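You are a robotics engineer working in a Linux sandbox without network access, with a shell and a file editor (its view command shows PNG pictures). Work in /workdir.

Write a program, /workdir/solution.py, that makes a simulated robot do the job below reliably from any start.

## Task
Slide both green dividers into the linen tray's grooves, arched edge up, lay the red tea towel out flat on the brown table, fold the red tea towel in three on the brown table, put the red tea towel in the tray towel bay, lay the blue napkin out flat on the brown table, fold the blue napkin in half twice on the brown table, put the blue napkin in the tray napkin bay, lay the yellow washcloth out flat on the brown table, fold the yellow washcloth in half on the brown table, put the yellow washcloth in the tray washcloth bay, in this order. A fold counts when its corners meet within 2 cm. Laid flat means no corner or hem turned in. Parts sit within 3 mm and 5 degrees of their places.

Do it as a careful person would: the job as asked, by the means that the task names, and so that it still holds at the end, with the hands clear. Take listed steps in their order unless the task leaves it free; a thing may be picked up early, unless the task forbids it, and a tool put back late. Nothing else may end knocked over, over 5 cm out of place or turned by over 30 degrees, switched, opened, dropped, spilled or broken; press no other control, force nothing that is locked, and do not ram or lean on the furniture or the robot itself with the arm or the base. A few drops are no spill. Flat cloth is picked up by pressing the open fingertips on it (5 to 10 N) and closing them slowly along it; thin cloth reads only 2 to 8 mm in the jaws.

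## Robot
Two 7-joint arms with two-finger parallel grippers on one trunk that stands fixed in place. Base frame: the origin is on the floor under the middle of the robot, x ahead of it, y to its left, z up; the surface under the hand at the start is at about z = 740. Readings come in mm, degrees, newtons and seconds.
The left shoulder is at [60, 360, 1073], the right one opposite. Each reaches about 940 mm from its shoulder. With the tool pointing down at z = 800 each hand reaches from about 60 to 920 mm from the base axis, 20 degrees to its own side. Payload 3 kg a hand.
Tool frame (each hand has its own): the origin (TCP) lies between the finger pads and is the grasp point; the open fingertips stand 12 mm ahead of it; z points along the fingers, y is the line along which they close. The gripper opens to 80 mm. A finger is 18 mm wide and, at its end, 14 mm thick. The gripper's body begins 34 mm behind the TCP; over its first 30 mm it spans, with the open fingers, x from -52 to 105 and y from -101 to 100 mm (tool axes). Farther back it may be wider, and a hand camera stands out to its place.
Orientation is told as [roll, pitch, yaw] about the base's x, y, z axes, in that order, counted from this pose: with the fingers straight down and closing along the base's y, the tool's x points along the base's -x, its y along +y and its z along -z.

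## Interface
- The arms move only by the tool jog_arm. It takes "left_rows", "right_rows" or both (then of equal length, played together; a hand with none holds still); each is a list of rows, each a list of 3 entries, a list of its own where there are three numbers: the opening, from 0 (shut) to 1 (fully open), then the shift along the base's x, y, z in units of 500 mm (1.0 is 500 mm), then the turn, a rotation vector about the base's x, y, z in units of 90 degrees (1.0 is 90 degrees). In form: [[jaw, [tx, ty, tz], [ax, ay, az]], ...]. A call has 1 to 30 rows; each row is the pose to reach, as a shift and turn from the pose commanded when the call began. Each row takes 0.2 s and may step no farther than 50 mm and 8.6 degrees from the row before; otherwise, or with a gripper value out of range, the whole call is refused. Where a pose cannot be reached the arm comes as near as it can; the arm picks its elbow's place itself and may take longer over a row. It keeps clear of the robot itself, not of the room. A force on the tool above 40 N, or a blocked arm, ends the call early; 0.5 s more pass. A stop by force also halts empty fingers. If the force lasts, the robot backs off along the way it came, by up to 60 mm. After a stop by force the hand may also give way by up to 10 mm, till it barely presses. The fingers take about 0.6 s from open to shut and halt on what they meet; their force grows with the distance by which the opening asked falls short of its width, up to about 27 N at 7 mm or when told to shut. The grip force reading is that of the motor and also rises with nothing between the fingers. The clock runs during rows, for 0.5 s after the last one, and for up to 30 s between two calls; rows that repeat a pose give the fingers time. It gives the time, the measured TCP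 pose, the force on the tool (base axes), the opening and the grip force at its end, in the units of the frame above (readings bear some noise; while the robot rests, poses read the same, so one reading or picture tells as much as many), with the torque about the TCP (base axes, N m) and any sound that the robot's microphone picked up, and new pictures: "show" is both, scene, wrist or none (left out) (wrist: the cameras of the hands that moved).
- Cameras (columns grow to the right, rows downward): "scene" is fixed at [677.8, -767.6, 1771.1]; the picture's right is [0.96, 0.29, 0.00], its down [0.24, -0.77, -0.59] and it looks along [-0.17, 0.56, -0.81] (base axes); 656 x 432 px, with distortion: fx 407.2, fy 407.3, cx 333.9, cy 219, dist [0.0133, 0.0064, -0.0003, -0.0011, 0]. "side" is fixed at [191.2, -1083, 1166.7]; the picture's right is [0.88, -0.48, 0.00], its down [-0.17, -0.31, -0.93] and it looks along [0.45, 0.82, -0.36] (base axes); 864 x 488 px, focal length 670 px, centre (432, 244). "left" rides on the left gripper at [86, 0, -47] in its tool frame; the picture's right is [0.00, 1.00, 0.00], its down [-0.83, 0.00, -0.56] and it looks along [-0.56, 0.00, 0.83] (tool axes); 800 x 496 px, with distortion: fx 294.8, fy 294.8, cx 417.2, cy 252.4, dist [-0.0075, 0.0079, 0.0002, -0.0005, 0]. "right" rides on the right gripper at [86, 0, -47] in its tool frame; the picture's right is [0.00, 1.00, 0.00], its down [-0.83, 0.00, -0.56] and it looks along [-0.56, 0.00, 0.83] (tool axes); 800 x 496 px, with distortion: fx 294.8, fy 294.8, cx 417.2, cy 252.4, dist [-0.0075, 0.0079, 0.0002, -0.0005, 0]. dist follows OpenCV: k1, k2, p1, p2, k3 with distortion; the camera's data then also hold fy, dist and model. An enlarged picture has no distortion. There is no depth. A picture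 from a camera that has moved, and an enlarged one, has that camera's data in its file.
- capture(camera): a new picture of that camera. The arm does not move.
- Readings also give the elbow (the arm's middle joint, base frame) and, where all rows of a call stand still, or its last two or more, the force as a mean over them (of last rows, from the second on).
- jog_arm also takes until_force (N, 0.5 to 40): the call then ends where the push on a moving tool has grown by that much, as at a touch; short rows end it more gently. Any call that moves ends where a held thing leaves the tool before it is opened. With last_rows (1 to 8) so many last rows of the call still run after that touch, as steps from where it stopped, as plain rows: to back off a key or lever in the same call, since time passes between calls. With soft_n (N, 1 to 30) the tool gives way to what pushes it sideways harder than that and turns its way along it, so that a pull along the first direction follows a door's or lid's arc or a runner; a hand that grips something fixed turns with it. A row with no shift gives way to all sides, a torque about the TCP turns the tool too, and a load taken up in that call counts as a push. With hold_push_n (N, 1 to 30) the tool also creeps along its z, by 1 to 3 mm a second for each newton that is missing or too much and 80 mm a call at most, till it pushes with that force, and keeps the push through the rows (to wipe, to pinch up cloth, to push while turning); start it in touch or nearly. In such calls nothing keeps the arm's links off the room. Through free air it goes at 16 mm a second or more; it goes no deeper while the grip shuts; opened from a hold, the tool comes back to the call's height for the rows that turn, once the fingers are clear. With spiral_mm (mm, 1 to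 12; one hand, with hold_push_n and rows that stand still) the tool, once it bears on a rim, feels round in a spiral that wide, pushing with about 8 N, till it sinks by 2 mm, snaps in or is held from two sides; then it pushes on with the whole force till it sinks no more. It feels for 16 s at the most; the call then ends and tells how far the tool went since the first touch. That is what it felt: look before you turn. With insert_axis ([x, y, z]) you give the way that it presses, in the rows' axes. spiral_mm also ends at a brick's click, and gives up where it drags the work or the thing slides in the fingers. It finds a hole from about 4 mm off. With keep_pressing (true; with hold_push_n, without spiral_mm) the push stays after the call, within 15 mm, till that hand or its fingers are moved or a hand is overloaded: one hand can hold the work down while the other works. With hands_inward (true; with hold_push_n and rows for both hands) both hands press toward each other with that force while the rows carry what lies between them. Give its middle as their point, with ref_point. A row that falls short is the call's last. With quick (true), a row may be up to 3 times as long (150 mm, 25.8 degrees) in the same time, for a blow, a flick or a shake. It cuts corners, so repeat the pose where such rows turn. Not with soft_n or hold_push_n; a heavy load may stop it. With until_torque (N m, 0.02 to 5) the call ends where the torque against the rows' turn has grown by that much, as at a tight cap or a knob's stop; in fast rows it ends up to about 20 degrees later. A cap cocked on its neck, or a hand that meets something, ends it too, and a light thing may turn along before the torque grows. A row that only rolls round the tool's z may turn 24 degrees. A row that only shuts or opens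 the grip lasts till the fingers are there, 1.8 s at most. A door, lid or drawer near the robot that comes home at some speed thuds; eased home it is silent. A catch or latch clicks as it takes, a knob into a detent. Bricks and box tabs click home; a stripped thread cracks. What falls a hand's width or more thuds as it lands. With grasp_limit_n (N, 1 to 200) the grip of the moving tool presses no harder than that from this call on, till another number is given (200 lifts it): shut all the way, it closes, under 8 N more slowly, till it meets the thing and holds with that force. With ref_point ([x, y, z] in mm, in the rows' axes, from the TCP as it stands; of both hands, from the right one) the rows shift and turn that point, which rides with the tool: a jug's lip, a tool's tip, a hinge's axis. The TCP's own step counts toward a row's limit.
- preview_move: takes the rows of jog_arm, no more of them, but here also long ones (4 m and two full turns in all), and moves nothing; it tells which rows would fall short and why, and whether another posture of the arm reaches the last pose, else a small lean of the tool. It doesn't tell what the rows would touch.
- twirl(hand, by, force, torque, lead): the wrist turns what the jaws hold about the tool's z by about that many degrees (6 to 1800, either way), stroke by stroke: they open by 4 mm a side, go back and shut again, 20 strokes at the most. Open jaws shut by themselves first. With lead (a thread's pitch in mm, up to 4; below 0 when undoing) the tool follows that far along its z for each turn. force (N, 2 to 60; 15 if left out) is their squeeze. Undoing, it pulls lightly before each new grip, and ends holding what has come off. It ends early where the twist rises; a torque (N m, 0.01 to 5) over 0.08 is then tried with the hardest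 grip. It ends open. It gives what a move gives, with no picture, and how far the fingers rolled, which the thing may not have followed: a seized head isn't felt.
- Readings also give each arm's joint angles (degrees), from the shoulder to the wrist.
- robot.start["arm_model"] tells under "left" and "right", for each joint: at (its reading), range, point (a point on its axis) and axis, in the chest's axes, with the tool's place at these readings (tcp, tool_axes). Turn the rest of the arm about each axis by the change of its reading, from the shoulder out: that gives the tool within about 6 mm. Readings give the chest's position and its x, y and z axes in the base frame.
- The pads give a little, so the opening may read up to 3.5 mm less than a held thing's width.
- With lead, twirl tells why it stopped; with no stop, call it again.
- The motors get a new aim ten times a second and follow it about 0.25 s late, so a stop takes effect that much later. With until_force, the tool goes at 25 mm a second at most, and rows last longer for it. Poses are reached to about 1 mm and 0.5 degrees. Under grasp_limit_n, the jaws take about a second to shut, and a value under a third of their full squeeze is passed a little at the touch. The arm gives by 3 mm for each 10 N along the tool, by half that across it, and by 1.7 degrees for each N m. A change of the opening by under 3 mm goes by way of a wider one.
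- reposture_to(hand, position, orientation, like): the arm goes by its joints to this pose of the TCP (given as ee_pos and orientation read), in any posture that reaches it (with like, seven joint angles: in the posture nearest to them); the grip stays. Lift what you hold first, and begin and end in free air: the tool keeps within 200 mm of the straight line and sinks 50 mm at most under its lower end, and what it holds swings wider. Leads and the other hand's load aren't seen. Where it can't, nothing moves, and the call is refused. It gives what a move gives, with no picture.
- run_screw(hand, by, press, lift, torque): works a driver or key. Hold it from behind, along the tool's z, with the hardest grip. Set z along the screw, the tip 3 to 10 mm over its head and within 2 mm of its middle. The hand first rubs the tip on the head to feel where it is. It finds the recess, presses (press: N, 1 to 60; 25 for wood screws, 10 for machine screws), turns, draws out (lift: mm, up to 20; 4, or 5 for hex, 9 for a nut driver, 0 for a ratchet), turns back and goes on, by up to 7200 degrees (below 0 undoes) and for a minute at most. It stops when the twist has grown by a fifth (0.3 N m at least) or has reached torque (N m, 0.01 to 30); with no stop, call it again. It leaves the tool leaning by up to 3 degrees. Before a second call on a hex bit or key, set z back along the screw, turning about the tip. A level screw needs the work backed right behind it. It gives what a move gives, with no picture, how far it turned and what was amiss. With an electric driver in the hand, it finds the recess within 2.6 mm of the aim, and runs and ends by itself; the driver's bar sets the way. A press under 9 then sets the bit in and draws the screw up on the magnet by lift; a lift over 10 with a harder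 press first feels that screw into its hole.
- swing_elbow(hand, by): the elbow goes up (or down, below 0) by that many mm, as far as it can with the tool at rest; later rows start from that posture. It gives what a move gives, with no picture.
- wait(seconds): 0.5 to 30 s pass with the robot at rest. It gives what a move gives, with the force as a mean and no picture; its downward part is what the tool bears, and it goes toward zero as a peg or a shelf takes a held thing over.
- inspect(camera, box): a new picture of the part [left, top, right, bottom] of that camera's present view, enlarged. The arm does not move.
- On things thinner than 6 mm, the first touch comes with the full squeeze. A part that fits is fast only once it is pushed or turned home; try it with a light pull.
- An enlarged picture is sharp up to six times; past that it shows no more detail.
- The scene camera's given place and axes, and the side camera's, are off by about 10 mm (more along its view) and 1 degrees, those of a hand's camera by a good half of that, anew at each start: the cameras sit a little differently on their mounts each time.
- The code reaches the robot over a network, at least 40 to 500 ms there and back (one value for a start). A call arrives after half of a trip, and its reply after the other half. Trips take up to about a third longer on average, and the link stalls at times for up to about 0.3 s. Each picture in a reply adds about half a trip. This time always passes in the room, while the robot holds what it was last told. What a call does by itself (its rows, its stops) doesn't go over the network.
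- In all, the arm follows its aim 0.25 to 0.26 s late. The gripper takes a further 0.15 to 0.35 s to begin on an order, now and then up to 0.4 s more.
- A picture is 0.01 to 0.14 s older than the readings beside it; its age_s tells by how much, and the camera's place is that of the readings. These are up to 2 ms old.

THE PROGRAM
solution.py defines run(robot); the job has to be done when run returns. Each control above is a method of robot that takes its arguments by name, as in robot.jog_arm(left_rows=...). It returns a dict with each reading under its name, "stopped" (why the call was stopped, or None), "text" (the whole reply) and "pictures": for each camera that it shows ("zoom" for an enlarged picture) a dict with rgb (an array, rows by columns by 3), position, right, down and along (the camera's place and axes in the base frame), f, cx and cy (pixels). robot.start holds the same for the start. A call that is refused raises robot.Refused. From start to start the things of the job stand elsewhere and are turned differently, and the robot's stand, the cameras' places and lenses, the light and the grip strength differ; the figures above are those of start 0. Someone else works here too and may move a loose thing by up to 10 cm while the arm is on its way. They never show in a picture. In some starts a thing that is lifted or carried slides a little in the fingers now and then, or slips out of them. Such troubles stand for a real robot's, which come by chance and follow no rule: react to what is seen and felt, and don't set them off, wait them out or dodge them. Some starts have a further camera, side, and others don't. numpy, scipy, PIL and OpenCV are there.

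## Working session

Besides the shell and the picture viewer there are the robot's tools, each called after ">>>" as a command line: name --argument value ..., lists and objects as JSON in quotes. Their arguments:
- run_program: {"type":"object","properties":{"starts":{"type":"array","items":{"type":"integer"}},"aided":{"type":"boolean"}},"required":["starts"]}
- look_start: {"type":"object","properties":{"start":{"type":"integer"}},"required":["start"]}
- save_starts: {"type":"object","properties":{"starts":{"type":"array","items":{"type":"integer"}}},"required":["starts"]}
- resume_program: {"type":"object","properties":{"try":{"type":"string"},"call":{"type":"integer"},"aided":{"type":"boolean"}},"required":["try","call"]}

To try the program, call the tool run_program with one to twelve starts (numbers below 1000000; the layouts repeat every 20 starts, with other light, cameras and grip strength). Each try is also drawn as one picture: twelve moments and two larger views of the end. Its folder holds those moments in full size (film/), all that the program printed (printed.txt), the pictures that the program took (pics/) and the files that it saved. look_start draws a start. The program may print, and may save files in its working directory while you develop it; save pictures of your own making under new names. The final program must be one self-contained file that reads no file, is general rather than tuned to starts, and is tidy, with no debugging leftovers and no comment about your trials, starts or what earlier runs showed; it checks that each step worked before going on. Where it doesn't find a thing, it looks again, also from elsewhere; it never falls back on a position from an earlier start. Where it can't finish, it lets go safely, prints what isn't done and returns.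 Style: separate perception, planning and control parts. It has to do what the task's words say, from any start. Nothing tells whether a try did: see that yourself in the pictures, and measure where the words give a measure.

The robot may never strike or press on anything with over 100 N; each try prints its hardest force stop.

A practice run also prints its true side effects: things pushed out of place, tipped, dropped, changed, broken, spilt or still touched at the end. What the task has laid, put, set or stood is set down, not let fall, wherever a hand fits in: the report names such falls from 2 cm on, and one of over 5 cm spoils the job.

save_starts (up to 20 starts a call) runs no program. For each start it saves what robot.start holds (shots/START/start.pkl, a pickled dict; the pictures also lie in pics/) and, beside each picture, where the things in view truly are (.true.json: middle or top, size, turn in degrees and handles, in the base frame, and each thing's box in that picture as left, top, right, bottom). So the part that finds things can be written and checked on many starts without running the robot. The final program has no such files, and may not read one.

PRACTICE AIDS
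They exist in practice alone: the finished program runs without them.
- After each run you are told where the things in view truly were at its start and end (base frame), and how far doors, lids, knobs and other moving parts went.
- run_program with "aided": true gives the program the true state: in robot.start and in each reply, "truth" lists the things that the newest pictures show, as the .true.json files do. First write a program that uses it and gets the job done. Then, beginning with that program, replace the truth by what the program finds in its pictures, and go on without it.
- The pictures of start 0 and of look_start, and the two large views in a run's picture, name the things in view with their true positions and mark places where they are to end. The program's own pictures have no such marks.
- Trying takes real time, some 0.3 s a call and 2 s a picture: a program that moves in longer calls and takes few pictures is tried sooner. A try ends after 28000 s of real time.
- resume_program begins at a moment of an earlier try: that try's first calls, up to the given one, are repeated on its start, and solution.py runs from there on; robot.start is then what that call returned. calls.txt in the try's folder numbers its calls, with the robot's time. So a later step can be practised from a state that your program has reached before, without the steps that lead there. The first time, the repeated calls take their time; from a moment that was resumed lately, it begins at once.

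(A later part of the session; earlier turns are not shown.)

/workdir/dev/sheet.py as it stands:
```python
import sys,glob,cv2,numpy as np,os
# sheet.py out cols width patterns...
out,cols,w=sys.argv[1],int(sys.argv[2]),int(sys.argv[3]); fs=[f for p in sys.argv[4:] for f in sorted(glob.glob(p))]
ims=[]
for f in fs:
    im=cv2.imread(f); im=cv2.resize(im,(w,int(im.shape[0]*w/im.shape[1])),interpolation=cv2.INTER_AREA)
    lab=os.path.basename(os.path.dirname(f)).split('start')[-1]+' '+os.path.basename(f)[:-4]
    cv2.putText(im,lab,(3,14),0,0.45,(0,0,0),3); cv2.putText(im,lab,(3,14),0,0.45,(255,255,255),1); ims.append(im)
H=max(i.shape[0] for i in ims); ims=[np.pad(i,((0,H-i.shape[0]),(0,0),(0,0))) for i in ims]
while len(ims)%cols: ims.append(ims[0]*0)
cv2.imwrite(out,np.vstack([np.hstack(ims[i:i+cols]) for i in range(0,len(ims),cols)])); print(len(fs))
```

>>> run_program --starts '[0,5,7,10,11,17,9,16,15,19,4,6]' --aided true

```text
start 0: the program ran to its end; ended at 394 s after 142 calls; force stops 0; side effects: none; picture: runs/033_start0/film.png
truly, at the start (base frame, mm): tray divider middle [779.0, -143.0, 771.0], turned 1.0 degrees; tray divider middle [827.0, -142.0, 771.0], turned 1.0 degrees; red tea towel middle [449.0, 341.0, 761.0]; brown table top [655.0, -60.0, 740.0], turned 90.0 degrees; tray towel bay top [434.0, -480.0, 748.0], turned 90.0 degrees; blue napkin middle [675.0, 374.0, 756.0]; tray napkin bay top [625.0, -480.0, 748.0], turned 90.0 degrees; yellow washcloth middle [716.0, 123.0, 758.0]; tray washcloth bay top [817.0, -480.0, 748.0], turned 90.0 degrees; slotted rest middle [803.0, -142.0, 750.0], turned -89.0 degrees; linen tray middle [625.0, -480.0, 762.0], turned 0.0 degrees
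truly, at the end (base frame, mm): tray divider middle [779.0, -143.0, 771.0], turned 1.0 degrees; tray divider middle [827.0, -142.0, 771.0], turned 1.0 degrees; red tea towel middle [459.0, 492.0, 757.0]; brown table top [655.0, -60.0, 740.0], turned 90.0 degrees; tray towel bay top [434.0, -480.0, 748.0], turned 90.0 degrees; blue napkin middle [627.0, -463.0, 752.0]; tray napkin bay top [625.0, -480.0, 748.0], turned 90.0 degrees; yellow washcloth middle [722.0, 481.0, 763.0]; tray washcloth bay top [817.0, -480.0, 748.0], turned 90.0 degrees; linen tray middle [625.0, -480.0, 762.0], turned 0.0 degrees; slotted rest middle [803.0, -142.0, 750.0], turned -89.0 degrees

start 5: the program ran to its end; ended at 311 s after 109 calls; force stops 0; side effects: none; picture: runs/033_start5/film.png
truly, at the start (base frame, mm): tray divider middle [786.0, -131.0, 771.0], turned 2.0 degrees; tray divider middle [834.0, -129.0, 771.0], turned 2.0 degrees; red tea towel middle [449.0, 340.0, 761.0]; brown table top [655.0, -60.0, 740.0], turned 90.0 degrees; tray towel bay top [434.0, -480.0, 748.0], turned 90.0 degrees; blue napkin middle [675.0, 374.0, 756.0]; tray napkin bay top [625.0, -480.0, 748.0], turned 90.0 degrees; yellow washcloth middle [716.0, 122.0, 758.0]; tray washcloth bay top [817.0, -480.0, 748.0], turned 90.0 degrees; linen tray middle [625.0, -480.0, 762.0], turned 0.0 degrees; slotted rest middle [810.0, -130.0, 750.0], turned -88.0 degrees
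truly, at the end (base frame, mm): tray divider middle [786.0, -131.0, 771.0], turned 2.0 degrees; tray divider middle [834.0, -129.0, 771.0], turned 2.0 degrees; red tea towel middle [465.0, 502.0, 760.0]; brown table top [655.0, -60.0, 740.0], turned 90.0 degrees; tray towel bay top [434.0, -480.0, 748.0], turned 90.0 degrees; blue napkin middle [556.0, 136.0, 742.0]; tray napkin bay top [625.0, -480.0, 748.0], turned 90.0 degrees; yellow washcloth middle [717.0, 493.0, 760.0]; tray washcloth bay top [817.0, -480.0, 748.0], turned 90.0 degrees; slotted rest middle [810.0, -130.0, 750.0], turned -88.0 degrees

start 7: the program ran to its end; ended at 346 s after 127 calls; force stops 0; side effects: none; picture: runs/033_start7/film.png
truly, at the start (base frame, mm): tray divider middle [790.0, -138.0, 771.0], turned 7.0 degrees; tray divider middle [838.0, -132.0, 771.0], turned 7.0 degrees; red tea towel middle [449.0, 341.0, 761.0]; brown table top [655.0, -60.0, 740.0], turned 90.0 degrees; tray towel bay top [434.0, -480.0, 748.0], turned 90.0 degrees; blue napkin middle [675.0, 374.0, 756.0]; tray napkin bay top [625.0, -480.0, 748.0], turned 90.0 degrees; yellow washcloth middle [716.0, 123.0, 758.0]; tray washcloth bay top [817.0, -480.0, 748.0], turned 90.0 degrees; linen tray middle [625.0, -480.0, 762.0], turned 0.0 degrees; slotted rest middle [814.0, -135.0, 750.0], turned -83.0 degrees
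truly, at the end (base frame, mm): tray divider middle [790.0, -138.0, 771.0], turned 7.0 degrees; tray divider middle [838.0, -132.0, 771.0], turned 7.0 degrees; red tea towel middle [453.0, 474.0, 756.0]; brown table top [655.0, -60.0, 740.0], turned 90.0 degrees; tray towel bay top [434.0, -480.0, 748.0], turned 90.0 degrees; blue napkin middle [625.0, -470.0, 752.0]; tray napkin bay top [625.0, -480.0, 748.0], turned 90.0 degrees; yellow washcloth middle [710.0, 498.0, 759.0]; tray washcloth bay top [817.0, -480.0, 748.0], turned 90.0 degrees; linen tray middle [625.0, -480.0, 762.0], turned 0.0 degrees; slotted rest middle [814.0, -135.0, 750.0], turned -83.0 degrees

start 10: the program ran to its end; ended at 296 s after 106 calls; force stops 0; side effects: none; picture: runs/033_start10/film.png
truly, at the start (base frame, mm): tray divider middle [765.0, -152.0, 771.0], turned -9.0 degrees; tray divider middle [812.0, -159.0, 771.0], turned -9.0 degrees; red tea towel middle [449.0, 340.0, 761.0]; brown table top [655.0, -60.0, 740.0], turned 90.0 degrees; tray towel bay top [434.0, -480.0, 748.0], turned 90.0 degrees; blue napkin middle [675.0, 374.0, 756.0]; tray napkin bay top [625.0, -480.0, 748.0], turned 90.0 degrees; yellow washcloth middle [716.0, 122.0, 758.0]; tray washcloth bay top [817.0, -480.0, 748.0], turned 90.0 degrees; linen tray middle [625.0, -480.0, 762.0], turned 0.0 degrees; slotted rest middle [789.0, -156.0, 750.0], turned -99.0 degrees
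truly, at the end (base frame, mm): tray divider middle [765.0, -152.0, 771.0], turned -9.0 degrees; tray divider middle [812.0, -159.0, 771.0], turned -9.0 degrees; red tea towel middle [457.0, 497.0, 759.0]; brown table top [655.0, -60.0, 740.0], turned 90.0 degrees; tray towel bay top [434.0, -480.0, 748.0], turned 90.0 degrees; blue napkin middle [562.0, 139.0, 742.0]; tray napkin bay top [625.0, -480.0, 748.0], turned 90.0 degrees; yellow washcloth middle [724.0, 496.0, 758.0]; tray washcloth bay top [817.0, -480.0, 748.0], turned 90.0 degrees; slotted rest middle [789.0, -156.0, 750.0], turned -99.0 degrees

start 11: the program ran to its end; ended at 319 s after 126 calls; force stops 0; side effects: none; picture: runs/033_start11/film.png
truly, at the start (base frame, mm): tray divider middle [762.0, -142.0, 771.0], turned 16.0 degrees; tray divider middle [808.0, -129.0, 771.0], turned 16.0 degrees; red tea towel middle [449.0, 341.0, 761.0]; brown table top [655.0, -60.0, 740.0], turned 90.0 degrees; tray towel bay top [434.0, -480.0, 748.0], turned 90.0 degrees; blue napkin middle [675.0, 374.0, 756.0]; tray napkin bay top [625.0, -480.0, 748.0], turned 90.0 degrees; yellow washcloth middle [716.0, 123.0, 758.0]; tray washcloth bay top [817.0, -480.0, 748.0], turned 90.0 degrees; slotted rest middle [785.0, -136.0, 750.0], turned -74.0 degrees; linen tray middle [625.0, -480.0, 762.0], turned 0.0 degrees
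truly, at the end (base frame, mm): tray divider middle [762.0, -142.0, 771.0], turned 16.0 degrees; tray divider middle [808.0, -129.0, 771.0], turned 16.0 degrees; red tea towel middle [469.0, 478.0, 760.0]; brown table top [655.0, -60.0, 740.0], turned 90.0 degrees; tray towel bay top [434.0, -480.0, 748.0], turned 90.0 degrees; blue napkin middle [627.0, -471.0, 754.0]; tray napkin bay top [625.0, -480.0, 748.0], turned 90.0 degrees; yellow washcloth middle [721.0, 498.0, 761.0]; tray washcloth bay top [817.0, -480.0, 748.0], turned 90.0 degrees; linen tray middle [625.0, -480.0, 762.0], turned 0.0 degrees; slotted rest middle [785.0, -136.0, 750.0], turned -74.0 degrees

start 17: the program ran to its end; ended at 334 s after 106 calls; force stops 0; side effects: none; picture: runs/033_start17/film.png
truly, at the start (base frame, mm): tray divider middle [763.0, -152.0, 771.0], turned -6.0 degrees; tray divider middle [811.0, -157.0, 771.0], turned -6.0 degrees; red tea towel middle [449.0, 341.0, 761.0]; brown table top [655.0, -60.0, 740.0], turned 90.0 degrees; tray towel bay top [434.0, -480.0, 748.0], turned 90.0 degrees; blue napkin middle [675.0, 374.0, 756.0]; tray napkin bay top [625.0, -480.0, 748.0], turned 90.0 degrees; yellow washcloth middle [716.0, 123.0, 758.0]; tray washcloth bay top [817.0, -480.0, 748.0], turned 90.0 degrees; linen tray middle [625.0, -480.0, 762.0], turned 0.0 degrees; slotted rest middle [787.0, -154.0, 750.0], turned -96.0 degrees
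truly, at the end (base frame, mm): tray divider middle [763.0, -152.0, 771.0], turned -6.0 degrees; tray divider middle [811.0, -157.0, 771.0], turned -6.0 degrees; red tea towel middle [472.0, 497.0, 758.0]; brown table top [655.0, -60.0, 740.0], turned 90.0 degrees; tray towel bay top [434.0, -480.0, 748.0], turned 90.0 degrees; blue napkin middle [566.0, 142.0, 742.0]; tray napkin bay top [625.0, -480.0, 748.0], turned 90.0 degrees; yellow washcloth middle [724.0, 486.0, 762.0]; tray washcloth bay top [817.0, -480.0, 748.0], turned 90.0 degrees; slotted rest middle [787.0, -154.0, 750.0], turned -96.0 degrees

start 9: the program ran to its end; ended at 329 s after 110 calls; force stops 0; side effects: none; picture: runs/033_start9/film.png
truly, at the start (base frame, mm): tray divider middle [700.0, -126.0, 771.0], turned -20.0 degrees; tray divider middle [745.0, -143.0, 771.0], turned -20.0 degrees; red tea towel middle [449.0, 341.0, 761.0]; brown table top [655.0, -60.0, 740.0], turned 90.0 degrees; tray towel bay top [434.0, -480.0, 748.0], turned 90.0 degrees; blue napkin middle [675.0, 374.0, 756.0]; tray napkin bay top [625.0, -480.0, 748.0], turned 90.0 degrees; yellow washcloth middle [716.0, 123.0, 758.0]; tray washcloth bay top [817.0, -480.0, 748.0], turned 90.0 degrees; slotted rest middle [722.0, -135.0, 750.0], turned -110.0 degrees
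truly, at the end (base frame, mm): tray divider middle [701.0, -123.0, 771.0], turned -31.0 degrees; tray divider middle [743.0, -148.0, 771.0], turned -31.0 degrees; red tea towel middle [420.0, -478.0, 753.0]; brown table top [655.0, -60.0, 740.0], turned 90.0 degrees; tray towel bay top [434.0, -480.0, 748.0], turned 90.0 degrees; blue napkin middle [712.0, 523.0, 757.0]; tray napkin bay top [625.0, -480.0, 748.0], turned 90.0 degrees; yellow washcloth middle [453.0, 491.0, 760.0]; tray washcloth bay top [817.0, -480.0, 748.0], turned 90.0 degrees; linen tray middle [625.0, -480.0, 762.0], turned 0.0 degrees

start 16: the program ran to its end; ended at 458 s after 153 calls; force stops 0; side effects: none; picture: runs/033_start16/film.png
truly, at the start (base frame, mm): tray divider middle [715.0, -157.0, 771.0], turned 27.0 degrees; tray divider middle [758.0, -136.0, 771.0], turned 27.0 degrees; red tea towel middle [449.0, 340.0, 761.0]; brown table top [655.0, -60.0, 740.0], turned 90.0 degrees; tray towel bay top [434.0, -480.0, 748.0], turned 90.0 degrees; blue napkin middle [675.0, 374.0, 756.0]; tray napkin bay top [625.0, -480.0, 748.0], turned 90.0 degrees; yellow washcloth middle [716.0, 122.0, 758.0]; tray washcloth bay top [817.0, -480.0, 748.0], turned 90.0 degrees; slotted rest middle [736.0, -147.0, 750.0], turned -63.0 degrees; linen tray middle [625.0, -480.0, 762.0], turned 0.0 degrees
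truly, at the end (base frame, mm): tray divider middle [715.0, -157.0, 771.0], turned 27.0 degrees; tray divider middle [758.0, -136.0, 771.0], turned 27.0 degrees; red tea towel middle [432.0, -485.0, 753.0]; brown table top [655.0, -60.0, 740.0], turned 90.0 degrees; tray towel bay top [433.0, -480.0, 748.0], turned 90.0 degrees; blue napkin middle [714.0, 516.0, 757.0]; tray napkin bay top [625.0, -480.0, 748.0], turned 90.0 degrees; yellow washcloth middle [449.0, 496.0, 761.0]; tray washcloth bay top [816.0, -480.0, 748.0], turned 90.0 degrees; linen tray middle [625.0, -480.0, 762.0], turned 0.0 degrees

start 15: the program ran to its end; ended at 440 s after 157 calls; force stops 0; side effects: none; picture: runs/033_start15/film.png
truly, at the start (base frame, mm): tray divider middle [719.0, -132.0, 771.0], turned -6.0 degrees; tray divider middle [767.0, -137.0, 771.0], turned -6.0 degrees; red tea towel middle [449.0, 341.0, 761.0]; brown table top [655.0, -60.0, 740.0], turned 90.0 degrees; tray towel bay top [434.0, -480.0, 748.0], turned 90.0 degrees; blue napkin middle [675.0, 374.0, 756.0]; tray napkin bay top [625.0, -480.0, 748.0], turned 90.0 degrees; yellow washcloth middle [716.0, 123.0, 758.0]; tray washcloth bay top [817.0, -480.0, 748.0], turned 90.0 degrees; slotted rest middle [743.0, -135.0, 750.0], turned -96.0 degrees; linen tray middle [625.0, -480.0, 762.0], turned 0.0 degrees
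truly, at the end (base frame, mm): tray divider middle [719.0, -132.0, 771.0], turned -6.0 degrees; tray divider middle [767.0, -137.0, 771.0], turned -6.0 degrees; red tea towel middle [449.0, 483.0, 760.0]; brown table top [655.0, -60.0, 740.0], turned 90.0 degrees; tray towel bay top [434.0, -480.0, 748.0], turned 90.0 degrees; blue napkin middle [717.0, 533.0, 758.0]; tray napkin bay top [625.0, -480.0, 748.0], turned 90.0 degrees; yellow washcloth middle [812.0, -466.0, 756.0]; tray washcloth bay top [817.0, -480.0, 748.0], turned 90.0 degrees; linen tray middle [625.0, -480.0, 762.0], turned 0.0 degrees; slotted rest middle [743.0, -135.0, 750.0], turned -96.0 degrees

start 19: the program ran to its end; ended at 467 s after 178 calls; force stops 1, the hardest at 40 N; side effects: porch head0 was pushed out of place; linen tray was pushed out of place; porch head1 was pushed out of place; porch bowl0 was pushed out of place; porch cap0 was pushed out of place; picture: runs/033_start19/film.png
truly, at the start (base frame, mm): tray divider middle [715.0, -118.0, 771.0], turned -26.0 degrees; tray divider middle [758.0, -139.0, 771.0], turned -26.0 degrees; red tea towel middle [449.0, 341.0, 761.0]; brown table top [655.0, -60.0, 740.0], turned 90.0 degrees; tray towel bay top [434.0, -480.0, 748.0], turned 90.0 degrees; blue napkin middle [675.0, 374.0, 756.0]; tray napkin bay top [625.0, -480.0, 748.0], turned 90.0 degrees; yellow washcloth middle [716.0, 123.0, 758.0]; tray washcloth bay top [817.0, -480.0, 748.0], turned 90.0 degrees; slotted rest middle [736.0, -128.0, 750.0], turned -116.0 degrees; linen tray middle [625.0, -480.0, 762.0], turned 0.0 degrees
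truly, at the end (base frame, mm): tray divider middle [733.0, -140.0, 771.0], turned -11.0 degrees; tray divider middle [779.0, -149.0, 771.0], turned -12.0 degrees; red tea towel middle [466.0, 502.0, 759.0]; brown table top [655.0, -60.0, 740.0], turned 90.0 degrees; tray towel bay top [435.0, -784.0, 748.0], turned 65.0 degrees; blue napkin middle [712.0, 513.0, 759.0]; tray napkin bay top [608.0, -865.0, 748.0], turned 65.0 degrees; yellow washcloth middle [591.0, -151.0, 760.0]; tray washcloth bay top [781.0, -947.0, 748.0], turned 65.0 degrees; slotted rest middle [756.0, -145.0, 750.0], turned -101.0 degrees
_bay
    view = scene.view_tray(lambda tray: tray.bay(index), 300, 0.72)
  File "solution.py", line 1419, in view_tray
    self.find_tray()
    ~~~~~~~~~~~~~~^^
  File "solution.py", line 1406, in find_tray
    raise Unfinished("the tray was not found")
<run_path>.Unfinished: the tray was not found

start 4: the program ran to its end; ended at 341 s after 109 calls; force stops 0; side effects: none; picture: runs/033_start4/film.png
truly, at the start (base frame, mm): tray divider middle [728.0, -74.0, 771.0], turned -1.0 degrees; tray divider middle [776.0, -75.0, 771.0], turned -1.0 degrees; red tea towel middle [399.0, 390.0, 761.0]; brown table top [605.0, -10.0, 740.0], turned 90.0 degrees; tray towel bay top [384.0, -430.0, 748.0], turned 90.0 degrees; blue napkin middle [625.0, 424.0, 756.0]; tray napkin bay top [575.0, -430.0, 748.0], turned 90.0 degrees; yellow washcloth middle [666.0, 172.0, 758.0]; tray washcloth bay top [767.0, -430.0, 748.0], turned 90.0 degrees; linen tray middle [575.0, -430.0, 762.0], turned 0.0 degrees; slotted rest middle [752.0, -75.0, 750.0], turned -91.0 degrees
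truly, at the end (base frame, mm): tray divider middle [728.0, -74.0, 771.0], turned -1.0 degrees; tray divider middle [776.0, -75.0, 771.0], turned -1.0 degrees; red tea towel middle [418.0, 538.0, 758.0]; brown table top [605.0, -10.0, 740.0], turned 90.0 degrees; tray towel bay top [384.0, -430.0, 748.0], turned 90.0 degrees; blue napkin middle [660.0, 573.0, 759.0]; tray napkin bay top [575.0, -430.0, 748.0], turned 90.0 degrees; yellow washcloth middle [397.0, 166.0, 752.0]; tray washcloth bay top [767.0, -430.0, 748.0], turned 90.0 degrees; linen tray middle [575.0, -430.0, 762.0], turned 0.0 degrees
flatten
    laid = self.open_out(cloth, outline, moves, laid, tried)
  File "solution.py", line 2222, in open_out
    if arms.reading['t']>LIMIT+(0 if c is N else 25): raise Unfinished('time')
                                                      ^^^^^^^^^^^^^^^^^^^^^^^^
<run_path>.Unfinished: time

start 6: the program ran to its end; ended at 398 s after 145 calls; force stops 0; side effects: none; picture: runs/033_start6/film.png
truly, at the start (base frame, mm): tray divider middle [775.0, -142.0, 771.0], turned 16.0 degrees; tray divider middle [821.0, -129.0, 771.0], turned 16.0 degrees; red tea towel middle [449.0, 341.0, 761.0]; brown table top [655.0, -60.0, 740.0], turned 90.0 degrees; tray towel bay top [434.0, -480.0, 748.0], turned 90.0 degrees; blue napkin middle [675.0, 374.0, 756.0]; tray napkin bay top [625.0, -480.0, 748.0], turned 90.0 degrees; yellow washcloth middle [716.0, 123.0, 758.0]; tray washcloth bay top [817.0, -480.0, 748.0], turned 90.0 degrees; slotted rest middle [798.0, -136.0, 750.0], turned -74.0 degrees; linen tray middle [625.0, -480.0, 762.0], turned 0.0 degrees
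truly, at the end (base frame, mm): tray divider middle [775.0, -142.0, 771.0], turned 16.0 degrees; tray divider middle [821.0, -129.0, 771.0], turned 16.0 degrees; red tea towel middle [456.0, 480.0, 758.0]; brown table top [655.0, -60.0, 740.0], turned 90.0 degrees; tray towel bay top [434.0, -478.0, 748.0], turned 91.0 degrees; blue napkin middle [706.0, 517.0, 759.0]; tray napkin bay top [626.0, -476.0, 748.0], turned 91.0 degrees; yellow washcloth middle [810.0, -475.0, 755.0]; tray washcloth bay top [817.0, -474.0, 748.0], turned 91.0 degrees; linen tray middle [626.0, -476.0, 762.0], turned 1.0 degrees; slotted rest middle [798.0, -136.0, 750.0], turned -74.0 degrees
```

```bash
cd /workdir; python3 dev/ev.py 033 0 5 7 10 11 17 9 16 15 19 4 6; for s in 0 5 7 10 11 17; do d=runs/033_start$s; echo $(ls $d/o*b.jpg | tail -2 | head -1) $(ls $d/f*shut_r.jpg | head -1) $(ls $d/f*drahang_r.jpg) $(ls $d/t*.jpg); done > /tmp/l.txt; python3 dev/sheet.py v/a.png 4 400 $(cat /tmp/l.txt)
```

```text
0: r20 sh b39 T y40 sh b55 S b38 S b94 S b100 {FLAT 295 279 290 289 c4 b6 B292x298 t=251} F[2.1,1.9] b50 {FOLD 2 135 296 152 288 c6 b8 B298x149} F[2.8,3.4] b26 {far N 142 155 153 146 c15 b16 B154x154} {top F 142 155 153 147 c13 b15 B154x157} ![124] G[8.5] {BAY 154 142 141 147 c10 b11 B147x153 } t=393.3
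5: r20 sh b39 {re0.0/1.7} T y41 sh b36 ![48] S b54 S b100 {FLAT 286 290 290 291 c5 b5 B304x294 t=210} F[2.1,2.1] b52 {FOLD 2 147 298 145 296 c4 b3 B302x150} FX[2.4,0.0] b52 {far N 147 296 145 289 c4 b3 B297x150} {top F 147 296 145 289 c4 b3 B297x150} t=310.4
7: r20 sh b39 T y41 ![34] sh b34 S b68 S b102 {FLAT 290 292 295 290 c4 b4 B295x297 t=204} F[2.1,2.2] b52 {FOLD 2 149 298 147 292 c8 b6 B300x151} F[3.3,2.7] b27 {far Y 148 148 151 153 c4 b4 B155x152} {top F 149 150 150 154 c2 b3 B156x153} G[3.9] {BAY 147 143 142 148 c5 b4 B149x147 } t=345.3
10: r20 sh b39 T y40 sh b42 S b57 S b101 {FLAT 291 291 290 289 c4 b4 B297x296 t=202} F[2.1,2.5] b52 {FOLD 2 145 306 145 292 c15 b15 B304x149} FX[2.5,0.0] b51 {far N 146 294 144 289 c5 b4 B296x148} {top F 146 294 144 289 c5 b4 B296x148} t=295.8
11: r20 sh b39 T y41 sh b33 S b47 S b100 {FLAT 289 287 289 290 c4 b3 B295x298 t=189} F[2.1,1.9] b51 {FOLD 2 143 298 147 290 c7 b8 B299x148} F[3.8,1.7] b29 {far N 169 160 142 156 c23 b20 B171x165} {top F 171 161 142 157 c23 b18 B173x166} G[9.4] {BAY 178 165 142 137 c30 b25 B164x175 } t=318.7
17: r20 sh b38 T y40 sh b40 S b63 S b99 {FLAT 287 288 293 280 c6 b5 B295x295 t=210} F[2.0,1.7] b53 {FOLD 2 145 310 148 301 c17 b17 B314x150} FX[1.7,0.0] b52 {far N 145 303 146 297 c19 b20 B309x150} {top F 145 303 146 297 c19 b20 B309x150} t=333.0
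9: b38 sh r20 T y41 sh r40 S r82 S r98 {FLAT 255 408 247 408 c6 b13 B413x258 t=217} F[2.7,2.6] r34 {far 260 135 264 136 c2 b5 B142x268} G[7.2,10.4] {BAY 259 131 266 144 c11 b9 B145x271 } t=328.7
16: b39 sh r20 T y41 sh r36 {re0.1/3.7} S r57 T r47 S r48 S r99 S r100 {FLAT 257 415 253 410 c9 b9 B419x258 t=345} F[2.5,2.8] r34 {far 256 136 261 140 c2 b3 B143x265} G[10.3,11.3] {BAY 249 132 266 128 c8 b11 B138x268 } t=457.7
15: r20 sh b38 sh y41 T y42 {re0.0/7.9} S ![51] y27 T y31 T y52 ref S y102 {FLAT 268 257 263 254 c5 b6 B262x269 t=281} F[4.4,4.2] y52 {far 268 128 273 128 c5 b5 B135x275} EXP {T K0 11.5 10.2} y52 {far 271 129 270 128 c5 b5 B133x275} ![128] EXP {T K1 8.5 7.4} y53 {far 277 128 273 132 c13 b13 B135x279} G[9.6] {BAY 255 131 265 126 c14 b15 B136x269 } t=439.6
19: r20 sh b39 sh y41 T ![34] y42 T y45 T y57 S y85 S y103 {FLAT 262 267 255 267 c3 b5 B272x263 t=251} F[4.6,4.4] y54 {far 263 137 265 137 c4 b5 B142x267} EXP {T K1 12.7 7.7} y34 {far 215 119 138 177 c29 b24 B160x205} EXP {T K2 12.6 12.3} y27 {far 116 133 133 159 c11 b11 B159x132} G[10.3] ![138]force <path>.the tray was not found> t=466.5
4: r20 sh b39 sh y41 T y51 {re0.0/4.6} T y53 S ![62] y28 S y33 {re0.0/10.1} T y52 T y49 <<run_path>.time> t=340.6
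6: r20 ![13] sh b40 sh y41 {re0.0/7.6} T ![37] y44 T y45 S y63 ![74] S y102 {FLAT 271 259 260 256 c3 b5 B262x273 t=231} F[3.8,4.5] y53 {far 269 129 273 130 c3 b4 B138x276} ![103] EXP {T K3 8.1 7.9} y53 {far 276 133 272 125 c3 b3 B134x279} ![117] EXP {T K1 8.6 6.5} y54 {far 283 130 275 131 c18 b19 B135x285} G[8.7] {BAY 257 149 295 118 c28 b19 B144x290 } t=397.7
21ls: cannot access 'runs/033_start5/f*drahang_r.jpg': No such file or directory
ls: cannot access 'runs/033_start10/f*drahang_r.jpg': No such file or directory
ls: cannot access 'runs/033_start17/f*drahang_r.jpg': No such file or directory
```

View /workdir/v/a.png

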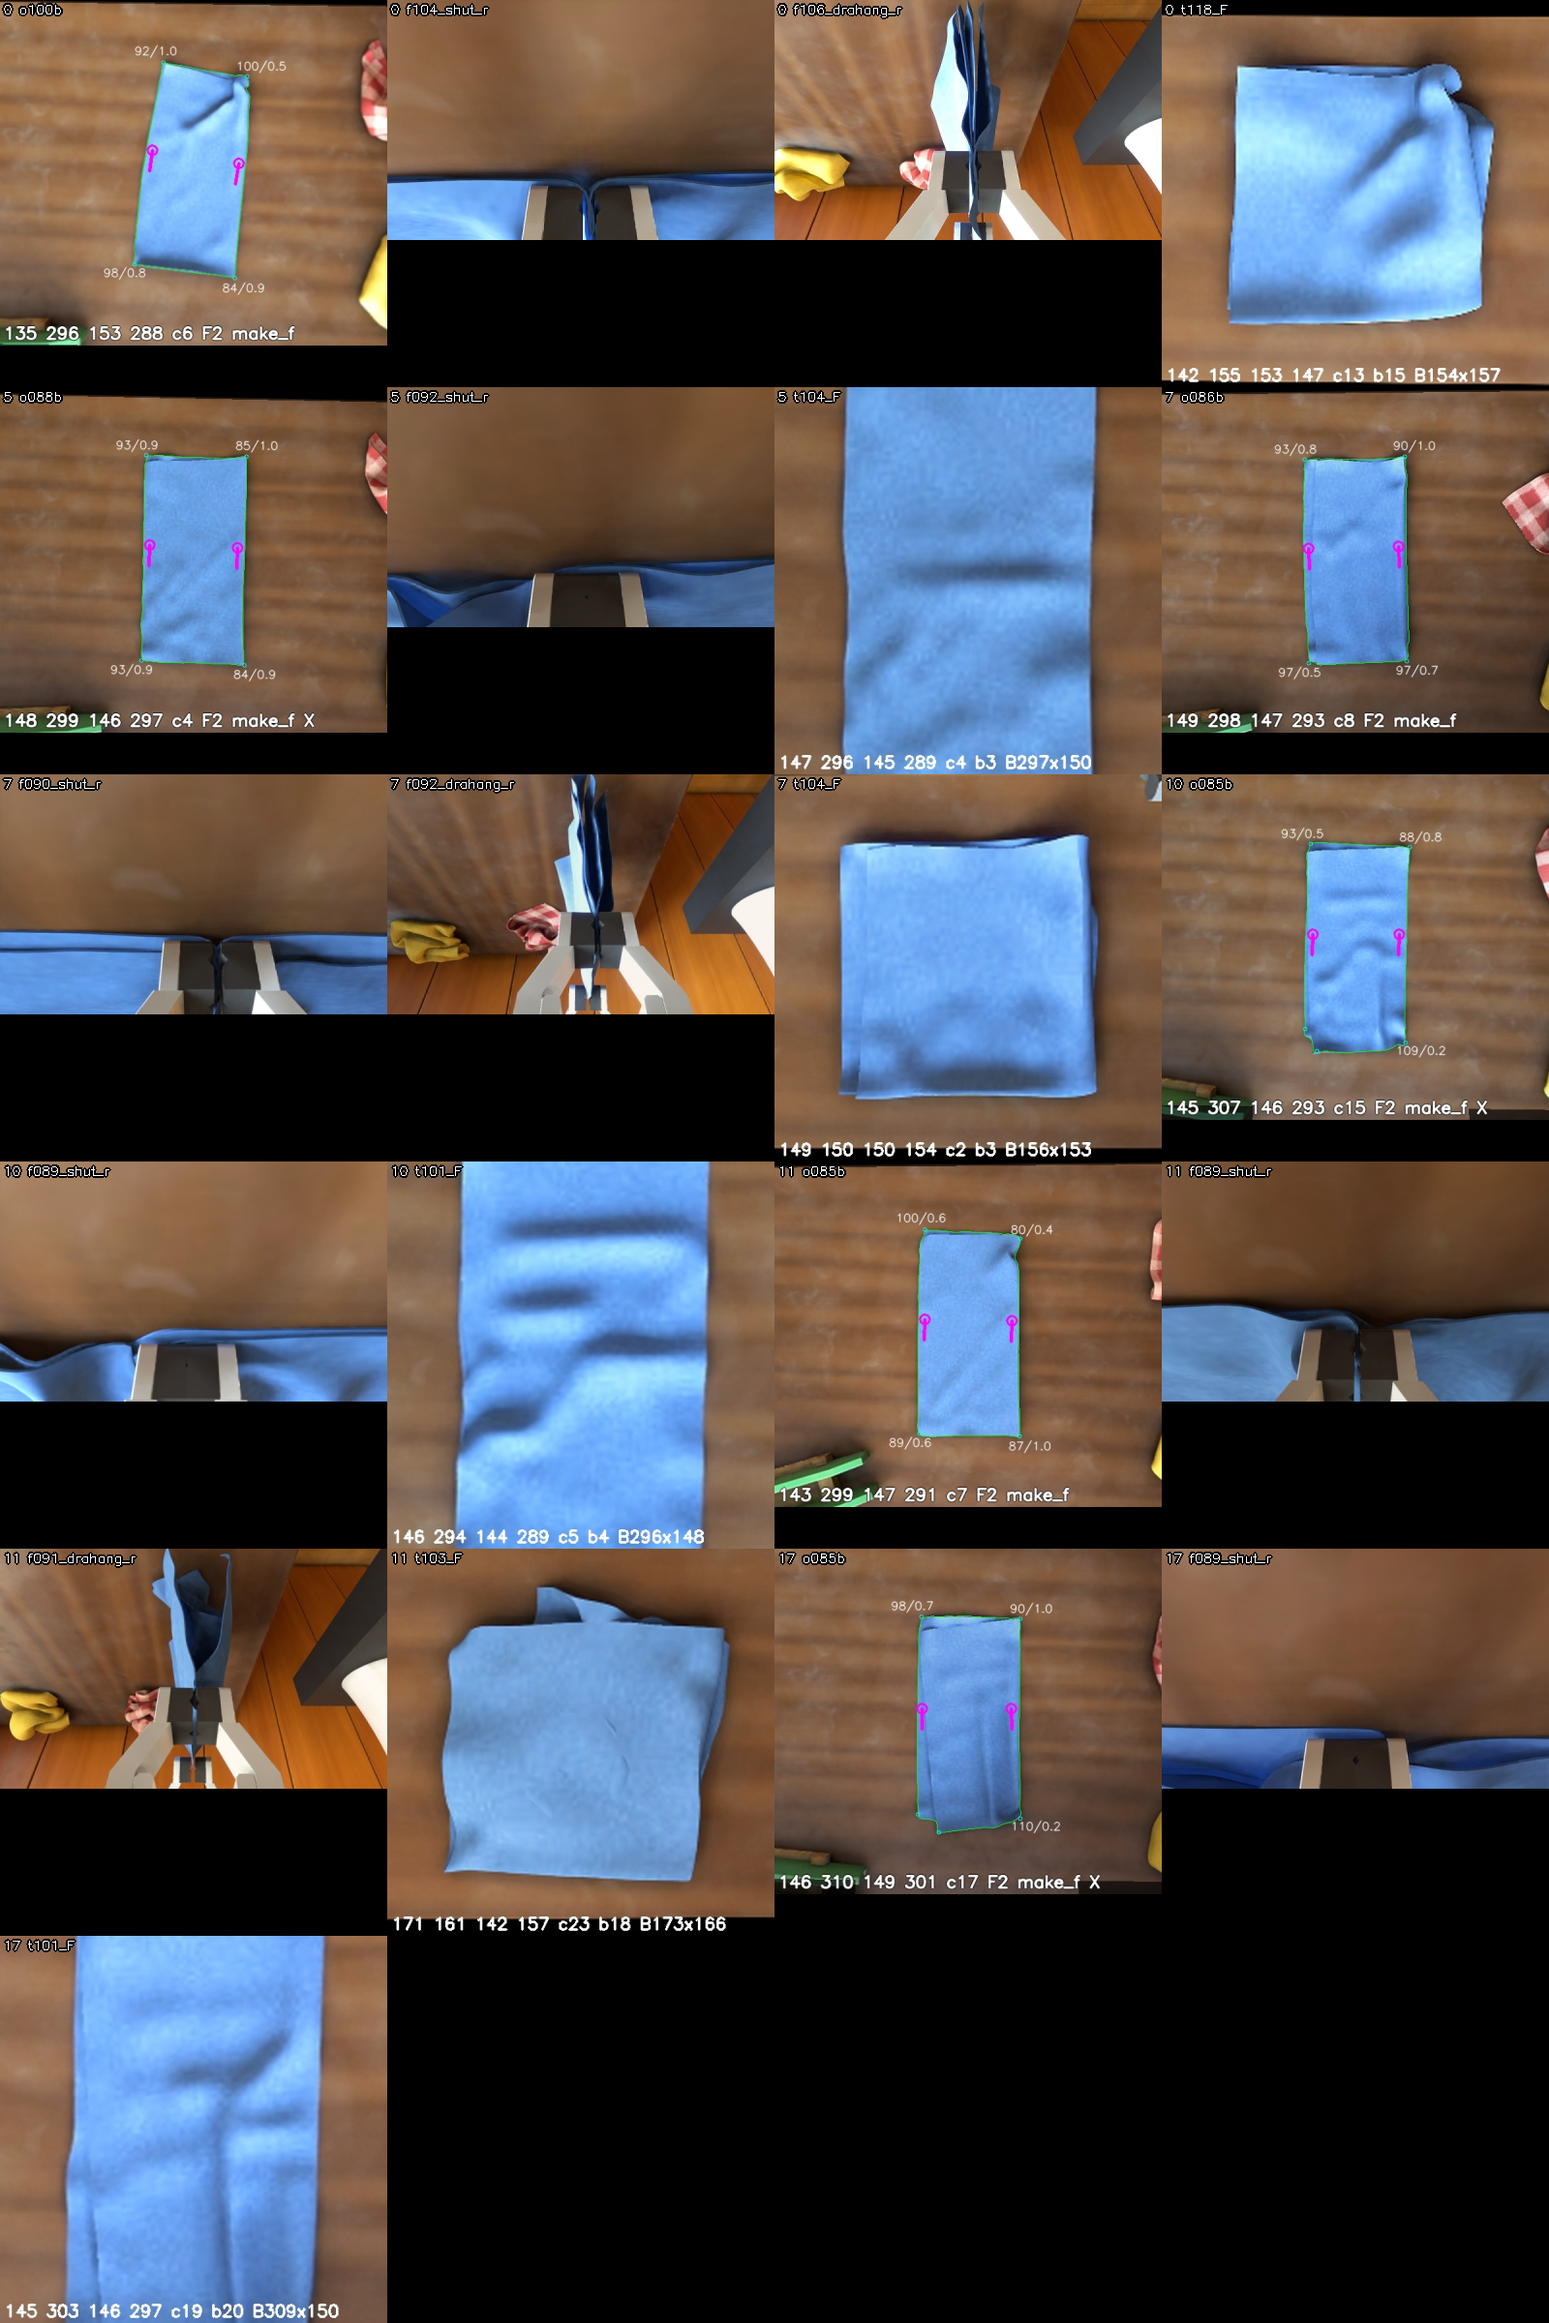

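```bash
cd /workdir; for s in 0 5 7 10 11 17; do grep "shut_on<pinch\|press<shut_on" runs/033_start$s/log.txt | grep "r:" | grep "l:" | tail -2 | sed 's/J\[[^]]*\] E\[[^]]*\]//g' | cut -c1-230; done; echo; sed -n '/^\[13[3-9]\]/,$p' runs/033_start19/log.txt | sed 's/J\[[^]]*\] E\[[^]]*\]//g' | cut -c1-260 | head -16; python3 dev/sheet.py v/a.png 4 420 runs/033_start15/f*K*.jpg $(ls runs/033_start15/o*y.jpg | tail -1) runs/033_start15/f*lay*.jpg runs/033_start15/b*.jpg runs/033_start6/f*K*.jpg $(ls runs/033_start6/o*y.jpg | tail -1) runs/033_start6/f*lay*.jpg runs/033_start6/b*.jpg runs/033_start19/f*K*.jpg $(ls runs/033_start19/o*y.jpg | tail -3)
```

```text
[103] shut_on<pinch t=306.8  l:[558.1,219.6,765.8][0.0,-11.9,-98.6] F[ 0.3 -0.5  0.3] w39.9 g0.0  r:[536.5,91.4,764.0][0.3,-12.1,80.9] F[ 0.5 -0.3  0.2] w39.8 g0.1 
[104] press<shut_on t=317.9 hold inse  l:[558.6,220.2,754.9][0.2,-12.0,-98.7] F[ 0.4 -1.1  5.9] w2.8 g3.2  r:[537.8,92.1,755.4][-0.2,-12.2,81.3] F[-0.4 -0.4  7.5] w3.4 g27.4 
[91] shut_on<pinch t=266.2  l:[557.7,201.9,764.7][0.0,-11.7,-92.0] F[-0.3 -0.1 -0.1] w40.0 g0.2  r:[551.0,69.8,765.4][0.0,-12.1,88.1] F[ 0.   0.1 -0.9] w40.2 g0.1 
[92] press<shut_on t=277.6 hold inse  l:[556.9,202.1,755.0][0.0,-11.7,-92.1] F[-0.6  0.4  7.6] w2.4 g30.7  r:[551.8,70.6,755.2][0.0,-12.1,88.0] F[-0.2 -0.6  7.4] w0.0 g5.6 
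[89] shut_on<pinch t=260.0  l:[547.9,209.3,764.3][0.1,-11.9,-88.6] F[-0.3 -0.2 -0.2] w40.3 g0.0  r:[551.2,75.3,762.2][-0.1,-12.1,91.6] F[-0.2  1.2 -0.3] w39.9 g0.0 
[90] press<shut_on t=271.7 hold inse  l:[547.8,210.3,755.1][0.4,-11.9,-88.5] F[0.4 0.6 7. ] w3.3 g10.6  r:[550.3,75.4,754.8][-0.4,-12.0,91.5] F[-0.4 -0.5  6.8] w2.7 g33.3 
[88] shut_on<pinch t=257.1  l:[563.2,208.7,765.5][-0.1,-11.7,-90.1] F[ 0.  -0.2  0.1] w39.8 g0.1  r:[562.6,76.9,765.1][-0.1,-12.0,90.0] F[ 0.1  0.1 -0.6] w40.2 g0.0 
[89] press<shut_on t=265.9 hold inse  l:[563.9,207.1,755.2][0.2,-12.0,-90.4] F[1.3 1.2 6.5] w2.5 g22.4  r:[563.9,77.4,755.3][-0.1,-12.2,89.7] F[-1.3 -0.3  7.6] w0.0 g17.4 
[88] shut_on<pinch t=239.3  l:[549.9,204.8,766.2][-0.3,-11.9,-91.0] F[-0.8  0.1  0.1] w40.2 g0.1  r:[548.4,72.4,765.2][0.1,-11.9,89.5] F[ 0.   0.2 -0.6] w39.7 g0.1 
[89] press<shut_on t=250.8 hold inse  l:[550.3,204.5,755.0][0.0,-12.0,-90.9] F[-2.4 -0.2  7.3] w3.8 g8.8  r:[549.7,73.8,760.0][-0.3,-12.2,89.3] F[1.3 0.3 7.6] w1.7 g23.9 
[88] shut_on<pinch t=272.0  l:[564.6,207.8,764.8][-0.3,-12.1,-89.6] F[-0.3  0.2 -0.6] w39.9 g0.0  r:[565.4,71.5,763.9][-0.2,-12.0,90.6] F[-0.9  0.1 -0.7] w39.9 g0.1 
[89] press<shut_on t=282.5 hold inse  l:[565.1,206.1,754.9][0.3,-12.1,-89.8] F[0.2 0.1 6.6] w1.7 g19.6  r:[566.4,71.8,755.0][-0.3,-12.1,90.4] F[-0.1 -0.7  6.5] w0.0 g0.3 

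[133] shut_on<pinch t=361.9  r:[593.2,-117.7,766.3][-4.3,0.2,-3.4] F[-0.7 -0.5  3. ] w53.7 g0.5 
[134] press<shut_on t=369.7 hold inse  r:[593.0,-140.7,765.6][-8.6,-0.2,-3.1] F[ 0.9  1.3 10.8] w10.3 g26.5 
   PINCH make_stow True [10.3]
[135] carry<lay_in t=376.4  r:[645.3,-238.1,777.2][0.0,0.4,67.9] F[-0.6  0.2  0.1] w9.9 g24.8 
[136] carry<lay_in t=383.0  r:[701.1,-540.1,789.8][-0.3,0.5,-162.9] F[ 1.   2.1 -1.2] w9.8 g24.5 
[137] carry<lay_in t=389.6  r:[755.8,-711.5,796.4][1.5,1.5,1.9] F[ 2.3  3.5 -0.4] w9.1 g23.4 
[138] carry<lay_in t=395.8 STOP in row 27 (right hand): the force on the tool passed its limit at 40 N (the readings are fro r:[804.2,-828.9,801.8][32.5,20.9,-151.2] F[ 0.2 -0.1  0.4] w9.2 g23.7 
[139] carry<lay_in t=402.3  r:[590.8,-146.4,818.0][0.3,0.3,-3.3] F[0.2 0.2 0.9] w9.4 g24.0 
[140] carry<lay_in t=403.1  r:[590.1,-145.4,784.6][0.4,0.3,-3.3] F[0.  0.8 1.7] w9.4 g24.0 
[141] let_go<carry t=404.3  r:[589.9,-145.7,784.0][0.3,0.3,-3.3] F[-0.3 -0.5  0.5] w34.4 g0.1 
[142] let_go<carry t=405.5  r:[591.3,-145.6,807.2][0.3,0.3,-3.3] F[ 0.2 -0.3 -0.1] w34.4 g0.1 
[143] let_go<carry t=406.7  r:[593.2,-144.0,910.0][0.3,0.3,-3.3] F[ 0.9  0.2 -0.9] w34.4 g0.1 
[144] fly<view_tray t=412.7 hand posi orie like  l:[330.0,469.9,1119.7][-0.1,0.0,-89.9] F[-0.3 -0.3  0.4] w79.5 g0.1  r:[777.5,-480.5,1000.1][0.1,32.0,180.0] F[-0.4 -0.4  0.2] w34.4 g0.1 
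[145] view_tray<look_in_bay t=414.2  r:[778.9,-479.8,998.9][0.1,31.9,179.5] F[ 0.   0.3 -0.1] w80.0 g0.1 
[146] inspect view_tray<look_in_bay
    TRAY None
19
```

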